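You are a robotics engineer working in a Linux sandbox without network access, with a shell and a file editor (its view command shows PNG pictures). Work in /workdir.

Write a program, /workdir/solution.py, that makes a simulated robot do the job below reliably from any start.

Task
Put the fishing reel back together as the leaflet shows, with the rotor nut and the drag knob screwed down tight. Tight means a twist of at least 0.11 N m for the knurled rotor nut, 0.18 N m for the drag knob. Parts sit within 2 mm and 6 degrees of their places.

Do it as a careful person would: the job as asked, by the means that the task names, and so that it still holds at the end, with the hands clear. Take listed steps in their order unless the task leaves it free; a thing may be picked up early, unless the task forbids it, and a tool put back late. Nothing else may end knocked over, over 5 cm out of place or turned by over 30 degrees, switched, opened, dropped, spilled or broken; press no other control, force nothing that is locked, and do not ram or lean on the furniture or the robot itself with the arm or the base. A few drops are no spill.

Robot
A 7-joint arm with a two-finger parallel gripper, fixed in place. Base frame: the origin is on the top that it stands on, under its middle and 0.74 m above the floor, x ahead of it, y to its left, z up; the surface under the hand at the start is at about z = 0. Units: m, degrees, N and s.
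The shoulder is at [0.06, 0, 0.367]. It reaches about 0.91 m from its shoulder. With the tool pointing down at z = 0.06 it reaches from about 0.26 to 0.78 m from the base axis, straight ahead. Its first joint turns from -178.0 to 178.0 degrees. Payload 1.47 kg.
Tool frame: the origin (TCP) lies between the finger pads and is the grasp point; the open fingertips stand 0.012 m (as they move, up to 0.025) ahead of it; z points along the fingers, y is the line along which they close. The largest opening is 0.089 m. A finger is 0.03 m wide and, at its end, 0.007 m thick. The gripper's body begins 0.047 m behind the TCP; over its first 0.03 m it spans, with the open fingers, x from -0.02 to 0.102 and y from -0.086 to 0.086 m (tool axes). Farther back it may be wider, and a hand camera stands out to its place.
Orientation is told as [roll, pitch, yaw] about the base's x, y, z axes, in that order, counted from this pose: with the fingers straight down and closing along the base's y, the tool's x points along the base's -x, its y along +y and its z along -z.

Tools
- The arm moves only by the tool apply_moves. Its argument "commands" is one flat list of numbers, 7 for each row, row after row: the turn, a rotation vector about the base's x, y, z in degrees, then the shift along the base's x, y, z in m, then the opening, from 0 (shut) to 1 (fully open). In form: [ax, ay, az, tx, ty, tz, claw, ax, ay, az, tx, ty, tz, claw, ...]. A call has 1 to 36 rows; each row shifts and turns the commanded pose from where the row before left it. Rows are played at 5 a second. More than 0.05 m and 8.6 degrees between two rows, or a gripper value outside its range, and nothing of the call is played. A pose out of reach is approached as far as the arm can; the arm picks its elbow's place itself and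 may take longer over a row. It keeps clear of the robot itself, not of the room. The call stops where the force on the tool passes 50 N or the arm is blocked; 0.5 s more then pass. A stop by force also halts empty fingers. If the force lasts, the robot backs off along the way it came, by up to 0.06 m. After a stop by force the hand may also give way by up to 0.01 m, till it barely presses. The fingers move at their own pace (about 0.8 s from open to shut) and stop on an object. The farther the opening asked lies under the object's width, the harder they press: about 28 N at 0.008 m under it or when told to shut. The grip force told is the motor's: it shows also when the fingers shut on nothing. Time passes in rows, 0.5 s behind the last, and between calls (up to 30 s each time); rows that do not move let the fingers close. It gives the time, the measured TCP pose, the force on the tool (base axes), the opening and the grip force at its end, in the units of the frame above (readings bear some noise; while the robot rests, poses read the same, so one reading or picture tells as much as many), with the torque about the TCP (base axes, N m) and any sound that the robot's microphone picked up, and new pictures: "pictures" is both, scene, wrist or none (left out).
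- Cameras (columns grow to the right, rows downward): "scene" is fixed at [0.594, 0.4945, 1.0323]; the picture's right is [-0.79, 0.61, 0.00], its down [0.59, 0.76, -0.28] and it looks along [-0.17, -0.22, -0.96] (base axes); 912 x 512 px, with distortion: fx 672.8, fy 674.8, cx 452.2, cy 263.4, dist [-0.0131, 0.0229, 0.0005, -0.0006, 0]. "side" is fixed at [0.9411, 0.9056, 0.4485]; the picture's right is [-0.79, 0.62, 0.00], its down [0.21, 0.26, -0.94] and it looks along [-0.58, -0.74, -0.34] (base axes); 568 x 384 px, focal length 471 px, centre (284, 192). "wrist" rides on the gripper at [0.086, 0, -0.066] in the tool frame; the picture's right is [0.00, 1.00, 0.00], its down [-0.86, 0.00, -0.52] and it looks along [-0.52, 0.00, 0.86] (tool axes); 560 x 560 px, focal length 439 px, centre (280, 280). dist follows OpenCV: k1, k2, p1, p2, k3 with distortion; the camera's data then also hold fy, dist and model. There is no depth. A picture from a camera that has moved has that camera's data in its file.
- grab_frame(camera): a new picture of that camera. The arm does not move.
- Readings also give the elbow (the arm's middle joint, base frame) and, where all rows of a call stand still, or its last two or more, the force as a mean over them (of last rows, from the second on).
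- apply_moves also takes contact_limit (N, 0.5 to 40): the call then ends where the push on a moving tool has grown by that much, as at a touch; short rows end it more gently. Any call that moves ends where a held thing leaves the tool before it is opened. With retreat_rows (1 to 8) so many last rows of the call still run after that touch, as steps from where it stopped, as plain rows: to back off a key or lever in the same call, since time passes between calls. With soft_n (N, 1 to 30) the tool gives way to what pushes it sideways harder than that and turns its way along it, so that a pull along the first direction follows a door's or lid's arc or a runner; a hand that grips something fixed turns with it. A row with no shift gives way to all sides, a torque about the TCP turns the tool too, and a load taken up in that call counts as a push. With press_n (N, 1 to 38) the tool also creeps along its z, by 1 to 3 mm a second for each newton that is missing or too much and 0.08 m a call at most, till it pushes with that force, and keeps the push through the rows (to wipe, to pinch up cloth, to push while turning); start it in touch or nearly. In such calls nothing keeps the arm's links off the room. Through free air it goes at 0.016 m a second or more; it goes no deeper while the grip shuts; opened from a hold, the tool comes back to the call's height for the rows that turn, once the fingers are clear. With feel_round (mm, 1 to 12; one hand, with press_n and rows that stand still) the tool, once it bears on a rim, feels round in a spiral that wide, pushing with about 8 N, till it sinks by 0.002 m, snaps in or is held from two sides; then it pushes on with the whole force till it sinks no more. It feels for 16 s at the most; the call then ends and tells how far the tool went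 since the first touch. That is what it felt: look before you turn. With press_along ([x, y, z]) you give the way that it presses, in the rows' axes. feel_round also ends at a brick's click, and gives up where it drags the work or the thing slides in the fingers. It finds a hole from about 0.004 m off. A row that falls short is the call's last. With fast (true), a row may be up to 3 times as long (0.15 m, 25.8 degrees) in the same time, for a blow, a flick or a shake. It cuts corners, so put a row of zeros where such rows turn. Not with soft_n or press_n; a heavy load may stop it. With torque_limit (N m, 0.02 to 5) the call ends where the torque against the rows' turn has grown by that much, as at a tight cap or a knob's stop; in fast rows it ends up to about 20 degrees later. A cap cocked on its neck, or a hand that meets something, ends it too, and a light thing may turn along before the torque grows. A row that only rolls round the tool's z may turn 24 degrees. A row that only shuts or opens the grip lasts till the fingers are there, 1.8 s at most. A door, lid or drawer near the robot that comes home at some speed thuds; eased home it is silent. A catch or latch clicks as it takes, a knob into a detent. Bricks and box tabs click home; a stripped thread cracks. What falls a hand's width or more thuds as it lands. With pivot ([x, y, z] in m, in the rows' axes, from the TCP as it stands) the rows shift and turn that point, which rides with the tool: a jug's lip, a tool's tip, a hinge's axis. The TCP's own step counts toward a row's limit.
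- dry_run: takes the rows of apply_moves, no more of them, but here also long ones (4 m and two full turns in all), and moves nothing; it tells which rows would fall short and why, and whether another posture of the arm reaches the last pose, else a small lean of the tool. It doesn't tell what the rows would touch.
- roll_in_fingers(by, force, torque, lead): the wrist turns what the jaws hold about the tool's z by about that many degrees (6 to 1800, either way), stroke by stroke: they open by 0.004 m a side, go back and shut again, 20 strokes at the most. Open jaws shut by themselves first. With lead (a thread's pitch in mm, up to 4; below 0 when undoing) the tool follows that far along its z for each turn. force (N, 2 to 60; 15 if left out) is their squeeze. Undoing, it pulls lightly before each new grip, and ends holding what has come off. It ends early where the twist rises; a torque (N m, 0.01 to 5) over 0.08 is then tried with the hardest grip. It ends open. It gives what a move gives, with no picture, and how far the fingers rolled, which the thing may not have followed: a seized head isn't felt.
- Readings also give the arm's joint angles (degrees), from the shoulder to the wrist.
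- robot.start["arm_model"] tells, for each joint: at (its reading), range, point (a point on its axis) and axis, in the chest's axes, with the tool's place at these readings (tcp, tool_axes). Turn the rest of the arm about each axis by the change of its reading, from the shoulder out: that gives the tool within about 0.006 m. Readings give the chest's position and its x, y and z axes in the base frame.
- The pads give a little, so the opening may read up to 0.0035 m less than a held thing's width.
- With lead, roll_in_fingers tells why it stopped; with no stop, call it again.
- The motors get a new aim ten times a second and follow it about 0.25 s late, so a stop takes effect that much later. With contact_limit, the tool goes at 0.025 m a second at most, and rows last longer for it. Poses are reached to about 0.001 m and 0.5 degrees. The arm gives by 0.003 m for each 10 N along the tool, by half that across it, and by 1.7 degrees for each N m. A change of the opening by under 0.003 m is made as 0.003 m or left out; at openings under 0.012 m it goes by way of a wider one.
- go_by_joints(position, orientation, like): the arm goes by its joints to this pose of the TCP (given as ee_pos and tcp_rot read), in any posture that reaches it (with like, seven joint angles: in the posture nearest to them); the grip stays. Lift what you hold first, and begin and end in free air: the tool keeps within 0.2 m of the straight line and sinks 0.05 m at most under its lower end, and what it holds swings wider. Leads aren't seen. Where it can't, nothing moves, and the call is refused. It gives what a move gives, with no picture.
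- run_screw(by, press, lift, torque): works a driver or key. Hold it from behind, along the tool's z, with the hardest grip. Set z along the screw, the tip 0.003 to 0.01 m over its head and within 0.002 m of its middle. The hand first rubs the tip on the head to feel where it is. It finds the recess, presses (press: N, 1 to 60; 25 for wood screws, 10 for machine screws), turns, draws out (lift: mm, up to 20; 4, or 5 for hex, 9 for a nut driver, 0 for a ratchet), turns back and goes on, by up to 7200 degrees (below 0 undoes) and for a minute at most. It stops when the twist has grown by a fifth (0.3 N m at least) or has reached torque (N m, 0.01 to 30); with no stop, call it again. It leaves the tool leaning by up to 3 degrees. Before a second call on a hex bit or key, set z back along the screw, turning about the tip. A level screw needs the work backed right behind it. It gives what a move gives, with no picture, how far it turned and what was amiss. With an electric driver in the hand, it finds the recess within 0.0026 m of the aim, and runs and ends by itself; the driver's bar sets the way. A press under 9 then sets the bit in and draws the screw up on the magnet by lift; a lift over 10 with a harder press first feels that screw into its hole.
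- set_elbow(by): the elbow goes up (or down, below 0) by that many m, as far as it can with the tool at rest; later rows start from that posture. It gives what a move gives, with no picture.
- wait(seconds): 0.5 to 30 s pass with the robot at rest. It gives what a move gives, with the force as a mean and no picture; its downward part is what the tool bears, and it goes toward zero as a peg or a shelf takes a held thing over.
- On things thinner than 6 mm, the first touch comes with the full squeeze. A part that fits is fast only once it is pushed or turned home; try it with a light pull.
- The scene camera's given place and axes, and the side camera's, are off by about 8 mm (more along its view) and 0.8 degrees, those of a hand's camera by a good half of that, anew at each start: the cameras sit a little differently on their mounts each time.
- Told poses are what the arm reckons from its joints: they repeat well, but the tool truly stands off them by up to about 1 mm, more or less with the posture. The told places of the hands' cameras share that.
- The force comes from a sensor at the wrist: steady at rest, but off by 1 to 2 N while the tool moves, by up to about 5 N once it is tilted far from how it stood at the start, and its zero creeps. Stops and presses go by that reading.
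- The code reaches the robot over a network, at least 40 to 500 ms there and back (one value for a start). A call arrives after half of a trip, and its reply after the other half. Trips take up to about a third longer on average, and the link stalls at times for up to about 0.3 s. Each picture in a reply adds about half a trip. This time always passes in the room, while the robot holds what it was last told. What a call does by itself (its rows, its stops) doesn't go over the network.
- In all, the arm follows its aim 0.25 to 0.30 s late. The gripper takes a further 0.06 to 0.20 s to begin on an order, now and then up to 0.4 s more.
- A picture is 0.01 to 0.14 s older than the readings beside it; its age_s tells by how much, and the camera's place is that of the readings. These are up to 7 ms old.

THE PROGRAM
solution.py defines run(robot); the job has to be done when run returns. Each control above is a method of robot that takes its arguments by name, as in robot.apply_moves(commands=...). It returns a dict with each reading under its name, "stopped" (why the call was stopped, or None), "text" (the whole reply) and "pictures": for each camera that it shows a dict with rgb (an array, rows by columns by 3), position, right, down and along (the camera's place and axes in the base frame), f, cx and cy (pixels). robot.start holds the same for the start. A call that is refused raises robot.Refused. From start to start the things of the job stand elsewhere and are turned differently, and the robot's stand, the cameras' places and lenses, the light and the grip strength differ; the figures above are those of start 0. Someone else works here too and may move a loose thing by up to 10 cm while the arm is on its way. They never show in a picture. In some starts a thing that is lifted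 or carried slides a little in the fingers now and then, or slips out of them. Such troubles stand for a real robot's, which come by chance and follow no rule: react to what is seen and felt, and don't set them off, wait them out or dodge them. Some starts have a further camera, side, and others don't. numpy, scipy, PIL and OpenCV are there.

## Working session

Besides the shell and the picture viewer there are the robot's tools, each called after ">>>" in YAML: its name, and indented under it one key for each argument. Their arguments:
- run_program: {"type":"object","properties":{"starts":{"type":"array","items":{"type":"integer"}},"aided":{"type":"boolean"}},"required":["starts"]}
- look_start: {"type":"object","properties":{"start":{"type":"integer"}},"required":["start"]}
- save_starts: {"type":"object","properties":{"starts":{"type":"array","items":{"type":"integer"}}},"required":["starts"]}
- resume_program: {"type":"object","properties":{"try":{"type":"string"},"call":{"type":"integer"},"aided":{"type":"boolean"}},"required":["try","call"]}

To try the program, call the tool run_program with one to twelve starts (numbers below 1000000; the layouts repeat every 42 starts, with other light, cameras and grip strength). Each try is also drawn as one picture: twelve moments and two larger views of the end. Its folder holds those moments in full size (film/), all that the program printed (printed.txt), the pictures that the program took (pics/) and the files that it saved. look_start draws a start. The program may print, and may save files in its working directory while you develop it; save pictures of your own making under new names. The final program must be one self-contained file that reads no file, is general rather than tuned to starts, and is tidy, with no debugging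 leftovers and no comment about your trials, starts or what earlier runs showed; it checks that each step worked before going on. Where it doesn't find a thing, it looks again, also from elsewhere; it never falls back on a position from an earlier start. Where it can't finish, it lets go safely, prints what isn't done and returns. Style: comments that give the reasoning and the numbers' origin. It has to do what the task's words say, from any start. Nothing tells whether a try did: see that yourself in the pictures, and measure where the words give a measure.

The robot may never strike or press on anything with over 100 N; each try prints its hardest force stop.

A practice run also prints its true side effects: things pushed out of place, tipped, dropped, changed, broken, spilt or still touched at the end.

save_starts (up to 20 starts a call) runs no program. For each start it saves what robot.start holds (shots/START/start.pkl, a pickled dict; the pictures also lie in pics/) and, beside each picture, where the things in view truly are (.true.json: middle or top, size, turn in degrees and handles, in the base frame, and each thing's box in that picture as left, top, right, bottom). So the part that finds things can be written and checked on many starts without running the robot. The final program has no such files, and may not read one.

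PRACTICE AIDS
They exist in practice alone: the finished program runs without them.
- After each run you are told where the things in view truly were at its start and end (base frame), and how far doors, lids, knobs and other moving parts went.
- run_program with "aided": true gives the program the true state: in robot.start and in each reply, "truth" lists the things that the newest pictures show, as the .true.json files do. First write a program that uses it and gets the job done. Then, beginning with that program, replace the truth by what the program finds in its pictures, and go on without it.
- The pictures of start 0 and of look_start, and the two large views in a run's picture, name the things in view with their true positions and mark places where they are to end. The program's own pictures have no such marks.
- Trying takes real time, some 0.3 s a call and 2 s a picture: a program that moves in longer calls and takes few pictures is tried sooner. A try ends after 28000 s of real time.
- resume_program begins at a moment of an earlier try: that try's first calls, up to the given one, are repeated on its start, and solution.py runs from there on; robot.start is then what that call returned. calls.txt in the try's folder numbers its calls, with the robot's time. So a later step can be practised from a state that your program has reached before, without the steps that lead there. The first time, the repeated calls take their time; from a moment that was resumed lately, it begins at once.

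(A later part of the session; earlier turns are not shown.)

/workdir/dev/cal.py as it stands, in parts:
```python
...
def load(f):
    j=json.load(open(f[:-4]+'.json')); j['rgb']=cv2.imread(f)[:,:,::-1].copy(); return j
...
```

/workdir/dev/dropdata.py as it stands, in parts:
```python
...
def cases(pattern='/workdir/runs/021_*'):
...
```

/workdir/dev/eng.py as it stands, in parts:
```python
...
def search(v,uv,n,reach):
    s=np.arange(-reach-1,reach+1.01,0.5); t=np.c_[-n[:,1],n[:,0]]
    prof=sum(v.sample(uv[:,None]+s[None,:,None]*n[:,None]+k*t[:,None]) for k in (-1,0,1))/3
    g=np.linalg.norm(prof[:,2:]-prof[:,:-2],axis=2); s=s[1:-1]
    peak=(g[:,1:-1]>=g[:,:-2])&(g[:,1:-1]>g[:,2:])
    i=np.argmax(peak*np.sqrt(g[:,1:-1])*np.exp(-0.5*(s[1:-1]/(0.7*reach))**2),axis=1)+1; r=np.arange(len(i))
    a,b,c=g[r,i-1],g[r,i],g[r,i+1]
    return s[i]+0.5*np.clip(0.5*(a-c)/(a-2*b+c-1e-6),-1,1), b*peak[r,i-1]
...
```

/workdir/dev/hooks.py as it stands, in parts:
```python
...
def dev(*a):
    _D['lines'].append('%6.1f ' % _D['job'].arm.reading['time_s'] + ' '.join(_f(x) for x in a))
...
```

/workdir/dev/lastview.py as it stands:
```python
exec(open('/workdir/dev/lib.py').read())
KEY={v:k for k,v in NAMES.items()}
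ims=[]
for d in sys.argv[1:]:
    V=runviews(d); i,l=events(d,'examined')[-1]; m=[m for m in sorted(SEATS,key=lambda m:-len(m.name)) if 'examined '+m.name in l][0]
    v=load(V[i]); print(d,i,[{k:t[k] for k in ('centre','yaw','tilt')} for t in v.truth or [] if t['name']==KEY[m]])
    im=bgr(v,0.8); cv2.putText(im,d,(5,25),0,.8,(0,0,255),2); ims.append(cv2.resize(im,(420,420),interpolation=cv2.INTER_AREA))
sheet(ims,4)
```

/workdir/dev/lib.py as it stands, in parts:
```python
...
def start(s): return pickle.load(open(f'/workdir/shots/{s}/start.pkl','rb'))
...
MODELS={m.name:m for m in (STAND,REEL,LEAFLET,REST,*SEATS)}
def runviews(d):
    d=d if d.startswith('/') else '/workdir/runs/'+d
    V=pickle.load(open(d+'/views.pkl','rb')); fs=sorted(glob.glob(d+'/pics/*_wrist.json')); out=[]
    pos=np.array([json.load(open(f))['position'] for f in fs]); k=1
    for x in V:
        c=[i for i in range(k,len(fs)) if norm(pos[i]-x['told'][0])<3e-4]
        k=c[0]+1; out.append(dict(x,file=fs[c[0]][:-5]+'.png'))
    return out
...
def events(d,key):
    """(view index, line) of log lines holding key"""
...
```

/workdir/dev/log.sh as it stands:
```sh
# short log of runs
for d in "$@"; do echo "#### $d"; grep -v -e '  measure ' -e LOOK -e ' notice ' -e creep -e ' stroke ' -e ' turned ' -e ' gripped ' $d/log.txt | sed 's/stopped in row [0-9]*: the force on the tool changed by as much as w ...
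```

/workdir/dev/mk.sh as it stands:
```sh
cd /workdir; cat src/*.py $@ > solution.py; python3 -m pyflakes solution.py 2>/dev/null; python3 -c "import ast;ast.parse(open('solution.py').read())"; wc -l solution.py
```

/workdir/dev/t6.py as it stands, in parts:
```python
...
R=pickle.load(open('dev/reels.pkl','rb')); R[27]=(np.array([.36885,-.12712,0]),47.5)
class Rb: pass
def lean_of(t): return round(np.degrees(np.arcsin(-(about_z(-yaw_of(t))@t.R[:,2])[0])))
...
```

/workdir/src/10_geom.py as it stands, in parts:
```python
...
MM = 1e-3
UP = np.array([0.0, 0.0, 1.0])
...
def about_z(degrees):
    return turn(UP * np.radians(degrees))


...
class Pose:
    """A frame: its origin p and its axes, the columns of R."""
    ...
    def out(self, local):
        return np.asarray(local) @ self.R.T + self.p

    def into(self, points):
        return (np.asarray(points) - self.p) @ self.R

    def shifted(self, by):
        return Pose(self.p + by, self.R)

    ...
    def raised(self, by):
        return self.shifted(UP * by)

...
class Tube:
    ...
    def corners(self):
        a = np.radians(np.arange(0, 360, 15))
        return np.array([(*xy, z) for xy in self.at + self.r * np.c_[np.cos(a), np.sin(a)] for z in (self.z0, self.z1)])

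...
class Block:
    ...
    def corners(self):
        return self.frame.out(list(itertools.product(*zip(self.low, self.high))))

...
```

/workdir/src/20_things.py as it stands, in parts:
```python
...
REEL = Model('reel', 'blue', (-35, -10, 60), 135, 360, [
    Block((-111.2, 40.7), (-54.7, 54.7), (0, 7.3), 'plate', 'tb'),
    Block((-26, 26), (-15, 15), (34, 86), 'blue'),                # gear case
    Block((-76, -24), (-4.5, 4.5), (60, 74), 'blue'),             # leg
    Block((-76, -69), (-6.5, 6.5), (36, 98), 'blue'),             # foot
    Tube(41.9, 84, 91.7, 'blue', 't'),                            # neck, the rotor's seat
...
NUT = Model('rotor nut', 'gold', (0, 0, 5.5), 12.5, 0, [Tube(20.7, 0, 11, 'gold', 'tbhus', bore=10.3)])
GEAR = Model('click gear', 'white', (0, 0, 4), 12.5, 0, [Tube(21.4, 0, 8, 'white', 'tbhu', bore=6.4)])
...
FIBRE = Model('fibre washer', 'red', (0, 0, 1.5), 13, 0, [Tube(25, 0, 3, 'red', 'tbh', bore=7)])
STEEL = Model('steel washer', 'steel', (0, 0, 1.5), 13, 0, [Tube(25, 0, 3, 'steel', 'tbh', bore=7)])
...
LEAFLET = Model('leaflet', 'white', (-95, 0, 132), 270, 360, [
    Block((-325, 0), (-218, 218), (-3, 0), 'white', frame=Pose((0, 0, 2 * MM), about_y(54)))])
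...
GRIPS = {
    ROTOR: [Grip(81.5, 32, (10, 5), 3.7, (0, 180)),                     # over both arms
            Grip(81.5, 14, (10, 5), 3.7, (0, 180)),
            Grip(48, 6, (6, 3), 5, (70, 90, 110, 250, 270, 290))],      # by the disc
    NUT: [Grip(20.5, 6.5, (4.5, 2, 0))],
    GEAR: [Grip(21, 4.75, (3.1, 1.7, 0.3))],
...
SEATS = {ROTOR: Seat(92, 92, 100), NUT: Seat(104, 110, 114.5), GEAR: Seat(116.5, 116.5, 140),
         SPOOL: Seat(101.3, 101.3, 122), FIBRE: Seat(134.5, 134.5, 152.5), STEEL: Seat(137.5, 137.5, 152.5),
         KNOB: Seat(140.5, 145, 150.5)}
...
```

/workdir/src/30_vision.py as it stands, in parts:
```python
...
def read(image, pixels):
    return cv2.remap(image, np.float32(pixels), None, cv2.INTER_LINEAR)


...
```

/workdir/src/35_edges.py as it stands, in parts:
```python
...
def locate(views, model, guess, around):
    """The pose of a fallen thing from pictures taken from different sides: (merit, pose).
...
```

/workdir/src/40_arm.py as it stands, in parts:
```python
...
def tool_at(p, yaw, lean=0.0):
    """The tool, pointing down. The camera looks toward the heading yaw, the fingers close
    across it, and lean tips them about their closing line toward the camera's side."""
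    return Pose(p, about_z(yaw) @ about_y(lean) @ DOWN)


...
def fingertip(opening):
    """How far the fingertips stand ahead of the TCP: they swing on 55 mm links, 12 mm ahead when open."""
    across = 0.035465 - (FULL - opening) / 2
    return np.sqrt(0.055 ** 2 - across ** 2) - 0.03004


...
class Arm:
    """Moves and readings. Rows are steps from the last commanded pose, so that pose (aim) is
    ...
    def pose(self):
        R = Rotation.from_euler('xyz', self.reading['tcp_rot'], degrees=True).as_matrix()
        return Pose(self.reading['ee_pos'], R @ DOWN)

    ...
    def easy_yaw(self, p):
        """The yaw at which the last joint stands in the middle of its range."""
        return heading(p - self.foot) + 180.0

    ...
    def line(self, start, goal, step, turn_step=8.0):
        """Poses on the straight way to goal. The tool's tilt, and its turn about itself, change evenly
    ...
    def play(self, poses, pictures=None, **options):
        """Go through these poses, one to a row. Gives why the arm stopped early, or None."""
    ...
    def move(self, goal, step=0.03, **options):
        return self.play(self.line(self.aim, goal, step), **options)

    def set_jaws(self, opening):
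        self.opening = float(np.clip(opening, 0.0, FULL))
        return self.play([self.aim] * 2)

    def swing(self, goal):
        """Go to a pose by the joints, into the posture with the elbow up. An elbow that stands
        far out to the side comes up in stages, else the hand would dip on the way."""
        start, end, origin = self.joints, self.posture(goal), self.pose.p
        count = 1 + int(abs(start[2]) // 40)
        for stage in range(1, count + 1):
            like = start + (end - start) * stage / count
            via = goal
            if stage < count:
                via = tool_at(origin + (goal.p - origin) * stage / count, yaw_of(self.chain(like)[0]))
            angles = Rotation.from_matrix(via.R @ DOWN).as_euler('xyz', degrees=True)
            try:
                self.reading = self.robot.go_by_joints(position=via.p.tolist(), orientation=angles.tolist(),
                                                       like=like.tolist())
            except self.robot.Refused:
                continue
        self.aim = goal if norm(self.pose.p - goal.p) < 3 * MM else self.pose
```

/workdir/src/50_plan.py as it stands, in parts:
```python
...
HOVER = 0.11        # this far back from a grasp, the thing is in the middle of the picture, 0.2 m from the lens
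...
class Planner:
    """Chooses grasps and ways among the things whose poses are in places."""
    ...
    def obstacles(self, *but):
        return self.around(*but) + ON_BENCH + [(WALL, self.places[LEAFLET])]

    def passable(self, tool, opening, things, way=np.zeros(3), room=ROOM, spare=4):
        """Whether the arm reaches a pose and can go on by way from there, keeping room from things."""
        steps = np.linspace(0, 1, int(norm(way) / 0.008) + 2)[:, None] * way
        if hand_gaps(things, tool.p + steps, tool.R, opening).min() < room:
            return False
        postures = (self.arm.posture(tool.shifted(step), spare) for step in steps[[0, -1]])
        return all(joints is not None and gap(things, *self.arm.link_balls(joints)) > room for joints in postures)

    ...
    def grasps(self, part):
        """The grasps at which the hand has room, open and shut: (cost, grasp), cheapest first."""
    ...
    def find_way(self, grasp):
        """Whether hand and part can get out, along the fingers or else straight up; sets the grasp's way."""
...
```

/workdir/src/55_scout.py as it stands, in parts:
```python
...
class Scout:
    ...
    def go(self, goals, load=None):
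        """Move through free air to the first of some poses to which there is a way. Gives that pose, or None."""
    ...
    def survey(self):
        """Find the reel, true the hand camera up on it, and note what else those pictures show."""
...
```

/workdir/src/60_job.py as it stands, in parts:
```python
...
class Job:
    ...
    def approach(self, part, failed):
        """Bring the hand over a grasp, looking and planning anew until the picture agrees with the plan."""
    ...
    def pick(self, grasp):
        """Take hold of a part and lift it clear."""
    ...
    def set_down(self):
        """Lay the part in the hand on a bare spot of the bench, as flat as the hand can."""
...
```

View /workdir/dev/m.png

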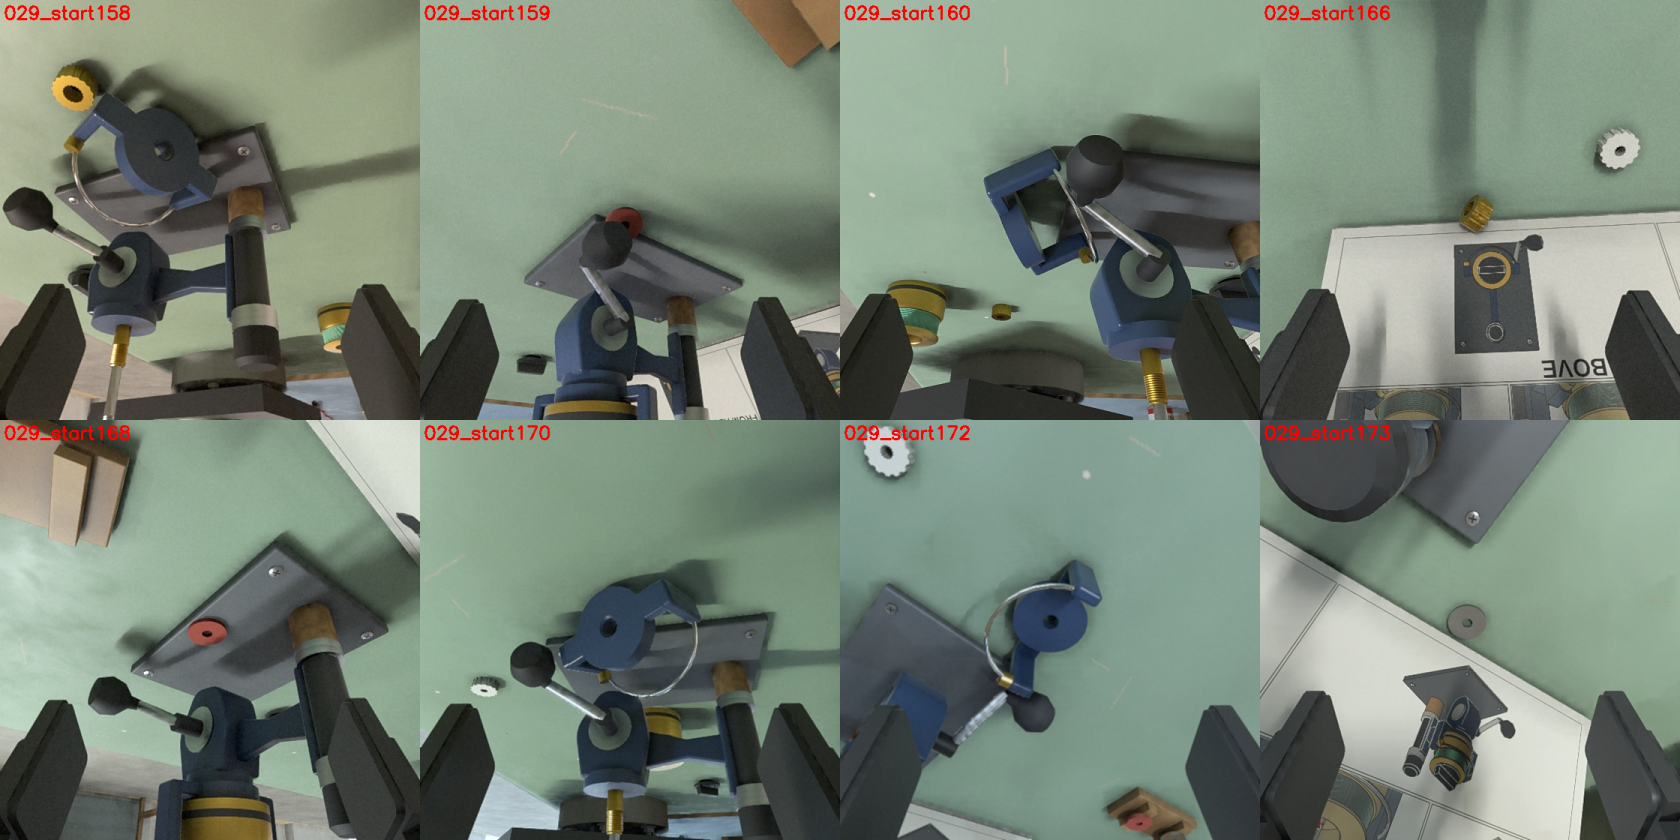

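```bash
cd /workdir; cat > dev/lab4.py <<'E'


def _do(self):
    arm, scout = self.arm, self.scout
    scout.survey()
    def tr(name):
        arm.play([arm.aim], pictures='wrist')
        return [(t['centre'], t['tilt']) for t in arm.reading['truth'] if name in t['name']]
    for part, name in ((FIBRE, 'fiber'), (STEEL, 'steel'), (GEAR, 'gear'), (NUT, 'nut')):
        self.pick(self.approach(part, [])); self.set_down(); p = self.last_seen[0] * (1, 1, 0)
        for lean, way, force in ((0, 0, 3), (-32, 180, 3), (-32, 90, 3), (-32, -90, 6)):
            yaw = arm.easy_yaw(p) + 180 * 0; arm.opening = 0.0
            t = tool_at((0, 0, 0), yaw, lean); tip = t.out((15.5 * (lean < 0), 0, fingertip(0)))
            t = t.shifted(p + UP * part.corners[:, 2].max() - tip)
            arm.move(t.raised(0.06)); arm.set_jaws(0); before = tr(name); arm.move(t.raised(0.008))
            s = arm.move(t.raised(-0.004), 0.003, contact_limit=2); dev('touch', s, arm.pose.p - t.p, arm.reading['force'])
            d = about_z(yaw + way)[:, 0] * 0.03
            s = arm.play([arm.aim] * 3 + arm.line(arm.aim, arm.aim.shifted(d), 0.003), press_n=force, press_along=[0, 0, -1]); dev('dragged', s, arm.pose.p - t.p, arm.reading['force'])
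            arm.move(arm.aim.raised(0.06)); after = tr(name)
            dev('RESULT', name, lean, way, force, d * 1000, before, after)
            if after: p = np.array(after[0][0]) * (1, 1, 0)
        self.places[part] = Pose(p)
Job.do = _do
E
sh dev/mk.sh dev/hooks.py dev/lab4.py; W=175 sh dev/log.sh runs/029_start165 | sed -n '/===== spool/,$p' | grep -v TEXT
```

```text
1838 solution.py
 464.1 ===== spool
 464.1 plan spool <707.0 -156.2 -0.0 y-0.0> <707.0 -156.2 40.2 y-195.0 lean 0.0> 0 [-0 -0 1] True False
 475.4 down spool None <706.9 -155.7 40.4 y-195.1 lean 0.1> <706.7 -155.9 40.2 y-195.0 lean 0.0> [-0.3 -0.8 0.3]
 485.3 !!! INJECTED spool <530.4 -162.8 209.9 y-206.2 lean 0.3>
 485.3 !!! TROUBLE injected drop <530.4 -162.8 209.9 y-206.2 lean 0.3> 0.046
 486.4 SOUND heard: thud
 487.9 on shaft spool [0.25 0.19 0.18 0.18 0.17] -0.8025 0.2512 <501.5 -164.6 101.6 y-11.2>
 492.5 on shaft spool [0.33 0.3 0.27 0.27 0.24] -0.8116 0.332 <501.3 -164.9 102.4 y-11.2>
 496.9 on shaft spool [0.32 0.26 0.29 0.28 0.25] -0.84 0.3207 <501.4 -165.0 104.6 y-11.2>
 496.9 hunt spool [1128 -308.1 29] 0.25
 496.9 hunt spool [1124 145.2 29] 0.25
 496.9 hunt spool [1130 -297.5 45] 0.25
 496.9 hunt spool [601.6 -161.7 0.05461] 0.32
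 508.6 hunt spool [401.6 -167.2 0.05461] 0.32
 516.7 hunt spool [505.7 -314.4 0.05461] 0.32
 521.4 straightened <263.8 -296.9 319.9 y-172.5 lean 0.2> [-54 -21 -2 139 -1 62 -63]
 526.0 hunt spool [1129 -321.9 29] 0.25
 526.0 hunt spool [1124 145.2 29] 0.25
 526.0 hunt spool [178.2 -255.3 39] 0.25
 533.5 hunt spool [798.8 -56.31 0.05461] 0.36
 542.8 hunt spool [805.6 -306.2 0.05461] 0.36
 547.9 hunt spool [205.8 -322.5 0.05461] 0.36
 567.0 straightened <204.8 -329.2 320.1 y-123.3 lean 0.2> [-63 -21 -3 139 -1 62 -122]
 570.8 hunt spool [-44.11 -329.3 0.05461] 0.36
 583.2 on shaft spool [0 -0.05 -0.05 -0.05 -0.05] 0 0 <501.6 -164.4 101.4 y-88.4>
 587.8 straightened <-229.5 -213.6 320.2 y-200.2 lean 0.1> [-138 -21 -5 139 -2 62 -122]
 592.6 !!! GIVE UP stopped in row 17: the arm was blocked (forearm on something outside)
 594.6 END real 894.6 cpu 85.6
NoneType: None
```

>>> run_program:
  starts: [146,153]
  aided: true

```text
start 146: the program crashed; ended at 1268 s after 195 calls; force stops 0; side effects: none; picture: runs/030_start146/film.png
truly, at the start (base frame, m): reel rotor middle [0.412, -0.273, 0.021], turned 45.0 degrees; click gear middle [0.407, -0.118, 0.004], turned -25.0 degrees; reel spool middle [0.614, -0.235, 0.023], turned -8.0 degrees; fiber drag washer middle [0.344, -0.122, 0.02], turned 17.0 degrees; steel drag washer middle [0.295, -0.136, 0.02], turned 17.0 degrees; knurled rotor nut middle [0.406, -0.069, 0.006], turned -145.0 degrees; drag knob middle [0.799, -0.148, 0.011], turned 84.0 degrees; washer rest middle [0.32, -0.129, 0.009], turned 17.0 degrees; leaflet middle [0.565, 0.143, 0.133], turned 8.0 degrees
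truly, at the end (base frame, m): reel rotor middle [0.412, -0.273, 0.021], turned 45.0 degrees; click gear middle [0.407, -0.118, 0.004], turned -25.0 degrees; reel spool middle [0.614, -0.235, 0.023], turned -8.0 degrees; fiber drag washer middle [0.633, -0.062, 0.002], turned 65.0 degrees; steel drag washer middle [0.295, -0.136, 0.02], turned 17.0 degrees; knurled rotor nut middle [0.406, -0.069, 0.006], turned -145.0 degrees; drag knob middle [0.799, -0.148, 0.011], turned 84.0 degrees
Traceback (most recent call last):
  File "solution.py", line 1774, in run
    job.do()
    ~~~~~~^^
  File "solution.py", line 1825, in _do
    self.pick(self.approach(part, [])); self.set_down(); p = self.last_seen[0] * (1, 1, 0)
              ~~~~~~~~~~~~~^^^^^^^^^^
  File "solution.py", line 1499, in approach
    if not scout.go([grasp.tool.shifted(HOVER * grasp.way)]):
           ~~~~~~~~^^^^^^^^^^^^^^^^^^^^^^^^^^^^^^^^^^^^^^^^^
  File "solution.py", line 1240, in go
    self.straighten()
    ~~~~~~~~~~~~~~~^^
  File "solution.py", line 1262, in straighten
    arm.swing(high)
    ~~~~~~~~~^^^^^^
  File "solution.py", line 955, in swing
    like = start + (end - start) * stage / count
                    ~~~~^~~~~~~
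TypeError: unsupported operand type(s) for -: 'NoneType' and 'float'

start 153: the program ran to its end; ended at 727 s after 123 calls; force stops 0; side effects: pressed on porch screen west with the arm or base; picture: runs/030_start153/film.png
truly, at the start (base frame, m): reel rotor middle [0.352, 0.017, 0.021], turned 54.0 degrees; click gear middle [0.554, -0.208, 0.004], turned -6.0 degrees; reel spool middle [0.523, -0.118, 0.023], turned -33.0 degrees; fiber drag washer middle [0.602, -0.333, 0.02], turned 126.0 degrees; steel drag washer middle [0.633, -0.375, 0.02], turned 126.0 degrees; knurled rotor nut middle [0.32, -0.3, 0.006], turned 70.0 degrees; drag knob middle [0.272, 0.136, 0.011], turned -39.0 degrees
truly, at the end (base frame, m): reel rotor middle [0.352, 0.017, 0.021], turned 54.0 degrees; click gear middle [0.554, -0.208, 0.004], turned -6.0 degrees; reel spool middle [0.523, -0.118, 0.023], turned -33.0 degrees; fiber drag washer middle [0.476, -0.301, 0.002], turned 72.0 degrees; steel drag washer middle [0.633, -0.375, 0.02], turned 126.0 degrees; knurled rotor nut middle [0.32, -0.3, 0.006], turned 70.0 degrees; drag knob middle [0.272, 0.136, 0.011], turned -39.0 degrees; leaflet middle [0.201, -0.399, 0.133], turned 131.0 degrees
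Stopped: there is no way to take hold of the steel washer. Not done: rotor, rotor nut, click gear, spool, fibre washer, steel washer, drag knob.
```

```bash
cd /workdir && grep -h -e RESULT -e dragged -e Error -e '!!!' runs/030_*/log.txt | cut -c1-150; grep -h ' touch' runs/030_start146/log.txt | sed 's/stopped.*as far//' | cut -c1-120 | head -8
```

```text
  84.7 dragged None [-0.02941 0.003143 -0.0001211] [0.7 -0.3 2.8]
  86.7 RESULT fiber 0 0 3 [-29.83 3.153 0] [[[0.657 -0.063 0.002] 0]] [[[0.633 -0.062 0.002] 0]]
 636.9 dragged the arm fell short [12.56 -1.363 -7.845] [-0.1 0.3 0.5]
 638.7 RESULT fiber -32 180 3 [29.82 -3.238 0] [[[0.633 -0.062 0.002] 0]] [[[0.633 -0.062 0.002] 0]]
1252.9 dragged the arm fell short [12.13 -1.316 -7.52] [-1.1 0.9 0.7]
1254.5 RESULT fiber -32 90 3 [-3.238 -29.82 0] [[[0.633 -0.062 0.002] 0]] [[[0.633 -0.062 0.002] 0]]
1262.0 dragged the arm fell short [12.12 -1.317 -7.517] [-0.8 0.8 0.7]
1263.6 RESULT fiber -32 -90 6 [3.238 29.82 0] [[[0.633 -0.062 0.002] 0]] [[[0.633 -0.062 0.002] 0]]
TypeError: unsupported operand type(s) for -: 'NoneType' and 'float'
  80.0 dragged None [-0.02439 0.0171 -2.113e-05] [0.4 -0.6 2.8]
  82.1 RESULT fiber 0 0 3 [-24.26 17.65 0] [[[0.498 -0.317 0.002] 0]] [[[0.476 -0.301 0.002] 0]]
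 627.6 dragged stopped in row 5: the arm was blocked; the commanded pose is now the measured one [10.3 -7.447 -7.893] [-0.2 -0.3 -0.4]
 629.3 RESULT fiber -32 180 3 [24.31 -17.58 0] [[[0.476 -0.301 0.002] 0]] [[[0.476 -0.301 0.002] 0]]
 658.8 dragged stopped in row 3: the arm was blocked (upper arm on something outside); the commanded pose is now the measured one [10.3 -7.448 -7.892]
 660.6 RESULT fiber -32 90 3 [-17.58 -24.31 0] [[[0.476 -0.301 0.002] 0]] [[[0.476 -0.301 0.002] 0]]
 716.0 dragged stopped in row 4: the arm was blocked (upper arm on something outside); the commanded pose is now the measured one [10.3 -7.446 -7.892]
 718.1 RESULT fiber -32 -90 6 [17.58 24.31 0] [[[0.476 -0.301 0.002] 0]] [[[0.476 -0.301 0.002] 0]]
 718.1 !!! GIVE UP there is no way to take hold of the steel washer
  81.3 touch  along as the  [-0.0003077 0.0004428 -0.0001211] [-0.1 -0.3 0.4]
 636.1 touch the arm fell short [12.56 -1.363 -7.845] [-0.3 0.4 0.5]
1252.1 touch the arm fell short [12.13 -1.316 -7.52] [-1 0.9 0.7]
1261.2 touch the arm fell short [12.12 -1.317 -7.517] [-0.8 0.9 0.8]
```

```bash
cd /workdir && sed -i 's/15.5 \* (lean < 0)/0.0155 * (lean < 0)/' dev/lab4.py && python3 - <<'E'
f='src/40_arm.py'; s=open(f).read()
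s=s.replace('''        count = 1 + int(abs(start[2]) // 40)
''','''        count = 0 if end is None else 1 + int(abs(start[2]) // 40)
''')
open(f,'w').write(s)
f='dev/lab4.py'; s=open(f).read()
s=s.replace("arm.move(t.raised(0.06)); arm.set_jaws(0)","assert scout.go([t.raised(0.06)]); arm.set_jaws(0)")
open(f,'w').write(s)
E
python3 - <<'E'
exec(open('/workdir/dev/lib.py').read())
t=tool_at((0,0,0),0,-32); print([t.out((x,0,fingertip(0))) for x in (-.0155,.0155)])
E
sh dev/mk.sh dev/hooks.py dev/lab4.py
```

```text
[array([ 0.026 ,  0.    , -0.0123]), array([-0.0003,  0.    , -0.0288])]
1838 solution.py
```

>>> run_program:
  starts: [146,153]
  aided: true

```text
start 146: the program ran to its end; ended at 287 s after 153 calls; force stops 0; side effects: none; picture: runs/031_start146/film.png
truly, at the start (base frame, m): reel rotor middle [0.412, -0.273, 0.021], turned 45.0 degrees; click gear middle [0.407, -0.118, 0.004], turned -25.0 degrees; reel spool middle [0.614, -0.235, 0.023], turned -8.0 degrees; fiber drag washer middle [0.344, -0.122, 0.02], turned 17.0 degrees; steel drag washer middle [0.295, -0.136, 0.02], turned 17.0 degrees; knurled rotor nut middle [0.406, -0.069, 0.006], turned -145.0 degrees; drag knob middle [0.799, -0.148, 0.011], turned 84.0 degrees; washer rest middle [0.32, -0.129, 0.009], turned 17.0 degrees; leaflet middle [0.565, 0.143, 0.133], turned 8.0 degrees
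truly, at the end (base frame, m): reel rotor middle [0.412, -0.273, 0.021], turned 45.0 degrees; click gear middle [0.531, -0.272, 0.004], turned -24.0 degrees; reel spool middle [0.614, -0.235, 0.023], turned -8.0 degrees; fiber drag washer middle [0.634, -0.061, 0.002], turned 83.0 degrees; steel drag washer middle [0.298, -0.262, 0.002], turned 16.0 degrees; knurled rotor nut middle [0.406, -0.069, 0.006], turned -145.0 degrees; drag knob middle [0.799, -0.148, 0.011], turned 84.0 degrees; washer rest middle [0.32, -0.129, 0.009], turned 17.0 degrees; leaflet middle [0.565, 0.143, 0.133], turned 8.0 degrees
Stopped: there is no room to put the rotor nut down. Not done: rotor, rotor nut, click gear, spool, fibre washer, steel washer, drag knob.

start 153: the program ran to its end; ended at 207 s after 107 calls; force stops 1, the hardest at 50 N; side effects: none; picture: runs/031_start153/film.png
truly, at the start (base frame, m): reel rotor middle [0.352, 0.017, 0.021], turned 54.0 degrees; click gear middle [0.554, -0.208, 0.004], turned -6.0 degrees; reel spool middle [0.523, -0.118, 0.023], turned -33.0 degrees; fiber drag washer middle [0.602, -0.333, 0.02], turned 126.0 degrees; steel drag washer middle [0.633, -0.375, 0.02], turned 126.0 degrees; knurled rotor nut middle [0.32, -0.3, 0.006], turned 70.0 degrees; drag knob middle [0.272, 0.136, 0.011], turned -39.0 degrees
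truly, at the end (base frame, m): reel rotor middle [0.352, 0.017, 0.021], turned 54.0 degrees; click gear middle [0.545, -0.278, 0.004], turned -7.0 degrees; reel spool middle [0.523, -0.118, 0.023], turned -33.0 degrees; fiber drag washer middle [0.501, -0.313, 0.002], turned 67.0 degrees; steel drag washer middle [0.479, -0.234, 0.002], turned 82.0 degrees; knurled rotor nut middle [0.32, -0.3, 0.006], turned 70.0 degrees; drag knob middle [0.272, 0.136, 0.011], turned -39.0 degrees; washer rest middle [0.617, -0.353, 0.009], turned 125.0 degrees; leaflet middle [0.201, -0.399, 0.133], turned 131.0 degrees
Stopped: the fingers missed the click gear. Not done: rotor, rotor nut, click gear, spool, fibre washer, steel washer, drag knob.
```

```bash
cd /workdir && grep -h -e RESULT -e Error -e '!!!' runs/031_*/log.txt | cut -c1-150; grep -h -e ' touch' -e dragged runs/031_start146/log.txt | sed 's/stopped.*as far//' | cut -c1-120 | head -16
```

```text
  85.5 RESULT fiber 0 0 3 [-29.83 3.146 0] [[[0.657 -0.063 0.002] 0]] [[[0.63 -0.06 0.002] 0]]
  96.6 RESULT fiber -32 180 3 [29.83 -3.151 0] [[[0.63 -0.06 0.002] 0]] [[[0.634 -0.061 0.002] 0]]
 109.7 RESULT fiber -32 90 3 [-3.181 -29.83 0] [[[0.634 -0.061 0.002] 0]] [[[0.63 -0.089 0.002] 0]]
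 120.6 RESULT fiber -32 -90 6 [4.639 29.64 0] [[[0.63 -0.089 0.002] 0]] [[[0.634 -0.061 0.002] 0]]
 158.3 RESULT steel 0 0 3 [-20.14 22.23 0] [[[0.303 -0.267 0.002] 0]] [[[0.284 -0.249 0.002] 0]]
 169.8 RESULT steel -32 180 3 [20.05 -22.32 0] [[[0.284 -0.249 0.002] 0]] [[[0.295 -0.261 0.002] 0]]
 180.6 RESULT steel -32 90 3 [-22.31 -20.06 0] [[[0.295 -0.261 0.002] 0]] [[[0.277 -0.278 0.002] 0]]
 191.6 RESULT steel -32 -90 6 [23.66 18.45 0] [[[0.277 -0.278 0.002] 0]] [[[0.298 -0.262 0.002] 0]]
 230.9 RESULT gear 0 0 3 [-25.99 14.98 0] [[[0.528 -0.27 0.004] 0]] [[[0.503 -0.255 0.004] 0]]
 242.7 RESULT gear -32 180 3 [25.99 -14.98 0] [[[0.503 -0.255 0.004] 0]] [[[0.529 -0.27 0.004] 0]]
 253.9 RESULT gear -32 90 3 [-14.98 -25.99 0] [[[0.529 -0.27 0.004] 0]] [[[0.514 -0.296 0.004] 0]]
 264.9 RESULT gear -32 -90 6 [16.39 25.12 0] [[[0.514 -0.296 0.004] 0]] [[[0.531 -0.272 0.004] 0]]
 278.9 !!! GIVE UP there is no room to put the rotor nut down
  80.9 RESULT fiber 0 0 3 [-24.27 17.63 0] [[[0.497 -0.318 0.002] 0]] [[[0.475 -0.301 0.002] 0]]
  93.2 RESULT fiber -32 180 3 [24.29 -17.61 0] [[[0.475 -0.301 0.002] 0]] [[[0.495 -0.314 0.002] 0]]
 104.7 RESULT fiber -32 90 3 [-17.56 -24.33 0] [[[0.495 -0.314 0.002] 0]] [[[0.482 -0.334 0.002] 0]]
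 116.0 RESULT fiber -32 -90 6 [18.62 23.53 0] [[[0.482 -0.334 0.002] 0]] [[[0.501 -0.313 0.002] 0]]
 155.7 RESULT steel 0 0 3 [-26 14.97 0] [[[0.477 -0.24 0.002] 0]] [[[0.459 -0.231 0.002] 0]]
 168.0 RESULT steel -32 180 3 [25.96 -15.03 0] [[[0.459 -0.231 0.002] 0]] [[[0.473 -0.24 0.002] 0]]
 179.5 RESULT steel -32 90 3 [-15.07 -25.94 0] [[[0.473 -0.24 0.002] 0]] [[[0.464 -0.257 0.002] 0]]
 190.6 RESULT steel -32 -90 6 [16.1 25.31 0] [[[0.464 -0.257 0.002] 0]] [[[0.479 -0.234 0.002] 0]]
 201.4 !!! GIVE UP the fingers missed the click gear
  80.1 touch  along as the  [-0.0006796 8.036e-05 -0.0001211] [-0.5 -0.3 1.1]
  83.6 dragged None [-0.03008 0.00278 -2.113e-05] [-0.6 -0.3 3.3]
  93.2 touch  along as the  [0.0003078 -0.0002325 -0.0003544] [0.1 -0.5 0.8]
  94.8 dragged the arm fell short [0.005208 -0.0002325 -0.0006544] [0.5 -0.2 3.1]
 103.8 touch  along as the  [-0.001692 0.001067 -0.0002544] [-0.2 -0.5 0.1]
 107.0 dragged None [-0.005392 -0.02933 -0.0003544] [0 0 2.7]
 115.5 touch  along as the  [-0.001794 0.0002521 -5.443e-05] [-0.1 -0.5 0.8]
 118.7 dragged None [0.003106 0.02855 -0.0008544] [-1.3 -2.1 6]
 153.2 touch  along as the  [0.0006392 0.0004383 -2.113e-05] [-0.2 -0.2 1.6]
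 156.5 dragged None [-0.02006 0.02294 -0.0001211] [0.2 -0.6 3.5]
 164.8 touch  along as the  [0.0002069 0.0001698 -0.0003544] [-0.3 -0.6 0.9]
 168.0 dragged None [0.02101 -0.02203 -0.001354] [-0.5 -0.4 0.3]
 175.6 touch  along as the  [0.001507 -0.0006301 -0.0001544] [-0.5 -0.5 0.8]
 178.8 dragged None [-0.02209 -0.02033 -0.0001544] [-0.3 -0.4 1.4]
 186.4 touch  along as the  [0.00119 -0.0002441 -0.0002544] [-0.2 -0.8 1.4]
 189.7 dragged None [0.02359 0.01716 -0.0006544] [-2.1 -2 6]
```

```bash
cd /workdir && tail -14 runs/031_start153/log.txt | cut -c1-200; grep -n -i -e 'force' -e stop runs/031_start153/calls.txt | head; grep -e ' touch' -e dragged runs/031_start153/log.txt | cut -c1-200
```

```text
 174.2 touch stopped in row 5: the force on the tool changed by as much as was asked; the commanded pose now lies on the row's line, as far along as the  [6.762e-05 4.452e-05 -0.0002544] [0.3 -0.4 1.2
 177.4 dragged None [-0.01423 -0.02556 -0.0002544] [0.7 0.7 3.2]
 179.5 RESULT steel -32 90 3 [-15.07 -25.94 0] [[[0.473 -0.24 0.002] 0]] [[[0.464 -0.257 0.002] 0]]
 185.4 touch stopped in row 5: the force on the tool changed by as much as was asked; the commanded pose now lies on the row's line, as far along as the  [0.0006612 -6.609e-05 -0.0001544] [0.2 -0.2 1.
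 188.7 dragged None [0.01676 0.02443 -0.0004544] [-0.6 -1.7 5.9]
 190.6 RESULT steel -32 -90 6 [16.1 25.31 0] [[[0.464 -0.257 0.002] 0]] [[[0.479 -0.234 0.002] 0]]
 190.6 plan click gear <553.5 -207.9 -0.0 y0.0> <553.5 -207.9 26.6 y-210.0 lean 0.0> 0 [-0 -0 1] True False
 194.1 LOOK 9 <554.4 -208.4 137.8 y-209.9 lean 0.1> [-13 29 -10 112 8 40 2]
 194.1 notice click gear 0.9088 <553.5 -208.2 -0.0 y0.0>
 200.0 down click gear None <555.0 -209.2 27.7 y-209.9 lean 0.2> <553.5 -208.2 26.6 y-210.0 lean 0.0> [-0.1 -0.3 -0.1]
 201.4 gripped 0.0081 0 [0.1 -0.2 -0.1]
 201.4 !!! GIVE UP the fingers missed the click gear
 206.5 END real 273.3 cpu 14.63
NoneType: None
  75.6 touch stopped in row 4: the force on the tool changed by as much as was asked; the commanded pose now lies on the row's line, as far along as the  [-0.0003656 -0.0001527 -2.113e-05] [-0.1 -0.1 
  79.0 dragged None [-0.02407 0.01745 -0.0001211] [0.1 -0.2 2.9]
  87.7 touch stopped in row 5: the force on the tool passed its limit at 50 N (the readings are from after the stop); the commanded pose is now the measu [-4.944e-05 -0.0003817 -0.0003544] [0.5 -0.1 2
  91.2 dragged None [0.02405 -0.01768 -0.0002544] [0 -0.1 1.4]
  99.4 touch stopped in row 5: the force on the tool changed by as much as was asked; the commanded pose now lies on the row's line, as far along as the  [-0.000249 -0.001181 -0.0002544] [0.5 -0.3 2.2
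 102.7 dragged None [-0.01795 -0.02508 -0.0003544] [0.5 0.3 3.9]
 110.7 touch stopped in row 5: the force on the tool changed by as much as was asked; the commanded pose now lies on the row's line, as far along as the  [-0.0007573 0.0002079 -0.0002544] [0 -0.2 1.8]
 113.9 dragged None [0.01864 0.02251 -0.0004544] [-0.7 -1 6.7]
 149.0 touch stopped in row 4: the force on the tool changed by as much as was asked; the commanded pose now lies on the row's line, as far along as the  [0.0008927 0.0004749 7.887e-05] [-0.1 -0.1 0]
 152.3 dragged None [-0.02511 0.01457 -2.113e-05] [1.2 -0.3 2.9]
 162.7 touch stopped in row 5: the force on the tool changed by as much as was asked; the commanded pose now lies on the row's line, as far along as the  [0.0006679 0.000145 -0.0001544] [0.3 -0.4 2.1]
 166.0 dragged None [0.02597 -0.01426 -0.0007544] [0.3 -0.3 1.1]
 174.2 touch stopped in row 5: the force on the tool changed by as much as was asked; the commanded pose now lies on the row's line, as far along as the  [6.762e-05 4.452e-05 -0.0002544] [0.3 -0.4 1.2
 177.4 dragged None [-0.01423 -0.02556 -0.0002544] [0.7 0.7 3.2]
 185.4 touch stopped in row 5: the force on the tool changed by as much as was asked; the commanded pose now lies on the row's line, as far along as the  [0.0006612 -6.609e-05 -0.0001544] [0.2 -0.2 1.
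 188.7 dragged None [0.01676 0.02443 -0.0004544] [-0.6 -1.7 5.9]
```

```bash
cd /workdir; cat > dev/cases.py <<'E'
exec(open('/workdir/dev/t6.py').read().split("if __name__")[0])
def case(d,k=-1):
    V=runviews(d); i,l=events(d,'examined')[k]; m=[m for m in sorted(SEATS,key=lambda m:-len(m.name)) if 'examined '+m.name in l][0]
    n=int(l.split(m.name)[1].split()[0]); vs=[load(x) for x in V[i-n+1:i+1]]; P=vs[-1].places; around=[(a,b) for a,b in P.items() if a is not m]
    c=np.array([float(x) for x in l.split('[')[1][:-1].split()])/1000
    G=[p for v in vs for _,p in search(v,m,c,0.05,around,2,fallen=True)[:4]]
    sure,pose=max((locate(vs,m,g,around) for g in G),key=lambda x:x[0]); P[m]=pose.raised(max(0.0,-pose.out(m.corners)[:,2].min()))
    return dict(name=d,start=int(d.split('start')[1])%42,part=m.name,places={a.name:(b.p,b.R) for a,b in P.items()})
def unpack(c):
    rb=Rb(); rb.start=start(c['start']); a=Arm(rb); P={MODELS[k]:Pose(*p) for k,p in c['places'].items()}; return a,P,Planner(a,P),MODELS[c['part']]
if 'cases' in sys.argv[0]:
    C=pickle.load(open('dev/cases.pkl','rb')) if os.path.exists('dev/cases.pkl') else []
    C+=[case(d) for d in sys.argv[1:]]; pickle.dump(C,open('dev/cases.pkl','wb'))
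E
python3 dev/cases.py 029_start{158,159,160,166,168,170,172,173}; cat > /tmp/q.py <<'E'
exec(open('/workdir/dev/cases.py').read())
for c in pickle.load(open('dev/cases.pkl','rb')):
    a,P,pl,m=unpack(c); t0=time.time(); G=list(pl.grasps(m)); ok=[g for _,g in G[:400] if any(pl.passable(g.tool,g.opening,pl.obstacles(),HOVER*w,MM) for w in (UP,-g.tool.R[:,2]))]
    print(c['name'],m.name,'in reel',(P[REEL].into(P[m].out(m.middle))*1000).round(),'in leaflet',(P[LEAFLET].into(P[m].out(m.middle))*1000).round(),len(G),'reachable',len(ok),'way',sum(pl.find_way(g) for g in ok[:30]),'%.1fs'%(time.time()-t0),sorted({(GRIPS[m].index(g.grip),lean_of(g.tool)) for g in ok}))
E
python3 /tmp/q.py;  W=165 sh dev/log.sh runs/029_start160 | grep -v TEXT
```

```text
029_start158 rotor in reel [-74. -43.  48.] in leaflet [148. -64.  48.] 272 reachable 118 way 26 2.7s [(2, -40), (2, -32), (2, -24), (2, -16), (2, -8), (2, 0)]
029_start159 fibre washer in reel [ 23. -62.   7.] in leaflet [ 250. -104.    7.] 0 reachable 0 way 0 3.4s []
029_start160 rotor in reel [ 58. -10.  20.] in leaflet [ 257. -194.   20.] 288 reachable 264 way 30 2.6s [(0, -16), (0, -8), (0, 0), (0, 8), (0, 16), (1, -40), (1, -32), (1, -24), (1, -16), (1, -8), (1, 0), (1, 8), (1, 16), (1, 24), (1, 32), (1, 40)]
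029_start166 rotor nut in reel [-236.    1.   10.] in leaflet [  5. 116.  10.] 0 reachable 0 way 0 1.4s []
029_start168 fibre washer in reel [-38. -42.  10.] in leaflet [113.  73.  10.] 0 reachable 0 way 0 3.8s []
029_start170 rotor in reel [-22. -72.  19.] in leaflet [ 167. -124.   19.] 0 reachable 0 way 0 0.3s []
029_start172 rotor in reel [ 92. -38.  21.] in leaflet [248. -81.  21.] 0 reachable 0 way 0 0.8s []
029_start173 steel washer in reel [-158.  -82.    2.] in leaflet [  8. -76.   2.] 0 reachable 0 way 0 2.9s []
#### runs/029_start160
   4.2 reel 0.8155 <345.1 265.5 0.0 y137.5>
  33.6 calibrated <350.1 272.4 0.0 y134.1> 0.9279 <1.1 -3.8 1.9 y-0.3 tilt 0.5>
  33.6 spots 21
  33.6 ===== rotor
  33.6 plan rotor <310.6 434.1 -0.0 y107.7> <310.6 434.1 36.9 y-72.3 lean 0.0> 0 [-0 -0 1] True False
  61.4 down rotor TOUCHe now lies on the row's line, as far along as the <310.5 434.8 54.3 y-72.8 lean 0.2> <310.7 434.5 36.9 y-72.8 lean 0.0> [0 0.1 0.6]
  61.4 !!! TROUBLE the fingers met something on the way down <310.5 434.8 54.3 y-72.8 lean 0.2> 0.0887
  64.5 hunt rotor [310.6 434.1 -4.014e-14] 0.32
  90.6 examined rotor 2 0.9011 <232.7 404.2 -0.3 y107.5> [232.7 404.2 20.7]
  90.6 plan rotor <232.7 404.2 0.0 y107.5> <232.7 404.2 36.9 y-72.5 lean 0.0> 0 [-0 -0 1] True False
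 109.0 down rotor None <232.1 404.0 36.5 y-72.3 lean 0.2> <232.7 404.2 36.9 y-72.5 lean 0.0> [-0.1 0.2 0.1]
 117.9 !!! INJECTED rotor <313.2 314.0 169.1 y-53.9 lean 0.2>
 117.9 !!! TROUBLE injected drop <313.2 314.0 169.1 y-53.9 lean 0.2> 0.0699
 119.2 hunt rotor [313.3 314.1 0] 0.32
 148.7 examined rotor 2 0.7252 <297.6 328.9 26.9 y-201.8 lean 68.9> [315.5 320.9 19.33]
 148.7 plan rotor <297.6 328.9 26.9 y-201.8 lean 68.9> <315.0 321.7 25.2 y-201.8 lean 6.0> 0 [0.03876 0.09714 0.9945] False False
 170.3 down rotor TOUCHe now lies on the row's line, as far along as the <314.1 323.6 27.3 y-201.7 lean 5.9> <315.0 321.7 25.2 y-201.8 lean 6.0> [-1.3 1.9 -0.5]
 170.3 !!! TROUBLE the fingers met something on the way down <314.1 323.6 27.3 y-201.7 lean 5.9> 0.0887
 173.7 hunt rotor [297.6 328.9 26.88] 0.32
 203.3 straightened <323.3 303.5 319.9 y-68.7 lean 0.1> [47 -12 2 131 0 61 -62]
 207.8 examined rotor 2 0.7878 <298.4 328.3 26.4 y-200.8 lean 71.0> [316.7 320.6 19.52]
 207.8 plan rotor <298.4 328.3 26.5 y-200.8 lean 71.0> None
 207.8 !!! GIVE UP there is no way to take hold of the rotor
 222.7 END real 418 cpu 88.32
NoneType: None
```

```bash
cd /workdir && grep -e LOOK -e straight -e hunt runs/029_start165/log.txt | tail -12 | cut -c1-150; tail -8 runs/029_start165/calls.txt
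```

```text
 542.8 hunt spool [805.6 -306.2 0.05461] 0.36
 547.9 LOOK 47 <732.4 -276.1 249.6 y-202.1 lean 39.9> [-26 35 3 99 -8 6 6]
 547.9 hunt spool [205.8 -322.5 0.05461] 0.36
 555.6 LOOK 48 <210.6 -332.9 261.8 y-245.7 lean 19.8> [-62 -28 -5 162 -4 26 3]
 562.5 LOOK 49 <175.9 -262.2 153.8 y-123.1 lean 19.8> [-24 -8 -52 155 12 44 -142]
 567.0 straightened <204.8 -329.2 320.1 y-123.3 lean 0.2> [-63 -21 -3 139 -1 62 -122]
 570.8 LOOK 50 <202.7 -257.3 161.5 y-178.0 lean 20.0> [-58 -17 -10 168 37 27 -104]
 570.8 hunt spool [-44.11 -329.3 0.05461] 0.36
 576.4 LOOK 51 <-47.8 -339.7 262.0 y72.6 lean 20.0> [-119 -31 14 163 15 27 -11]
 582.1 LOOK 52 <-142.9 -149.5 143.2 y-200.2 lean 19.9> [-111 -12 -44 161 9 42 -141]
 583.2 LOOK 53 <-142.9 -149.5 143.2 y-200.2 lean 19.9> [-111 -12 -44 161 9 42 -141]
 587.8 straightened <-229.5 -213.6 320.2 y-200.2 lean 0.1> [-138 -21 -5 139 -2 62 -122]
223 581.2 s apply_moves
224 582.1 s apply_moves
225 583.2 s apply_moves
226 586.5 s apply_moves
227 587.8 s go_by_joints
228 592.6 s apply_moves
229 593.7 s apply_moves
230 594.6 s apply_moves
```

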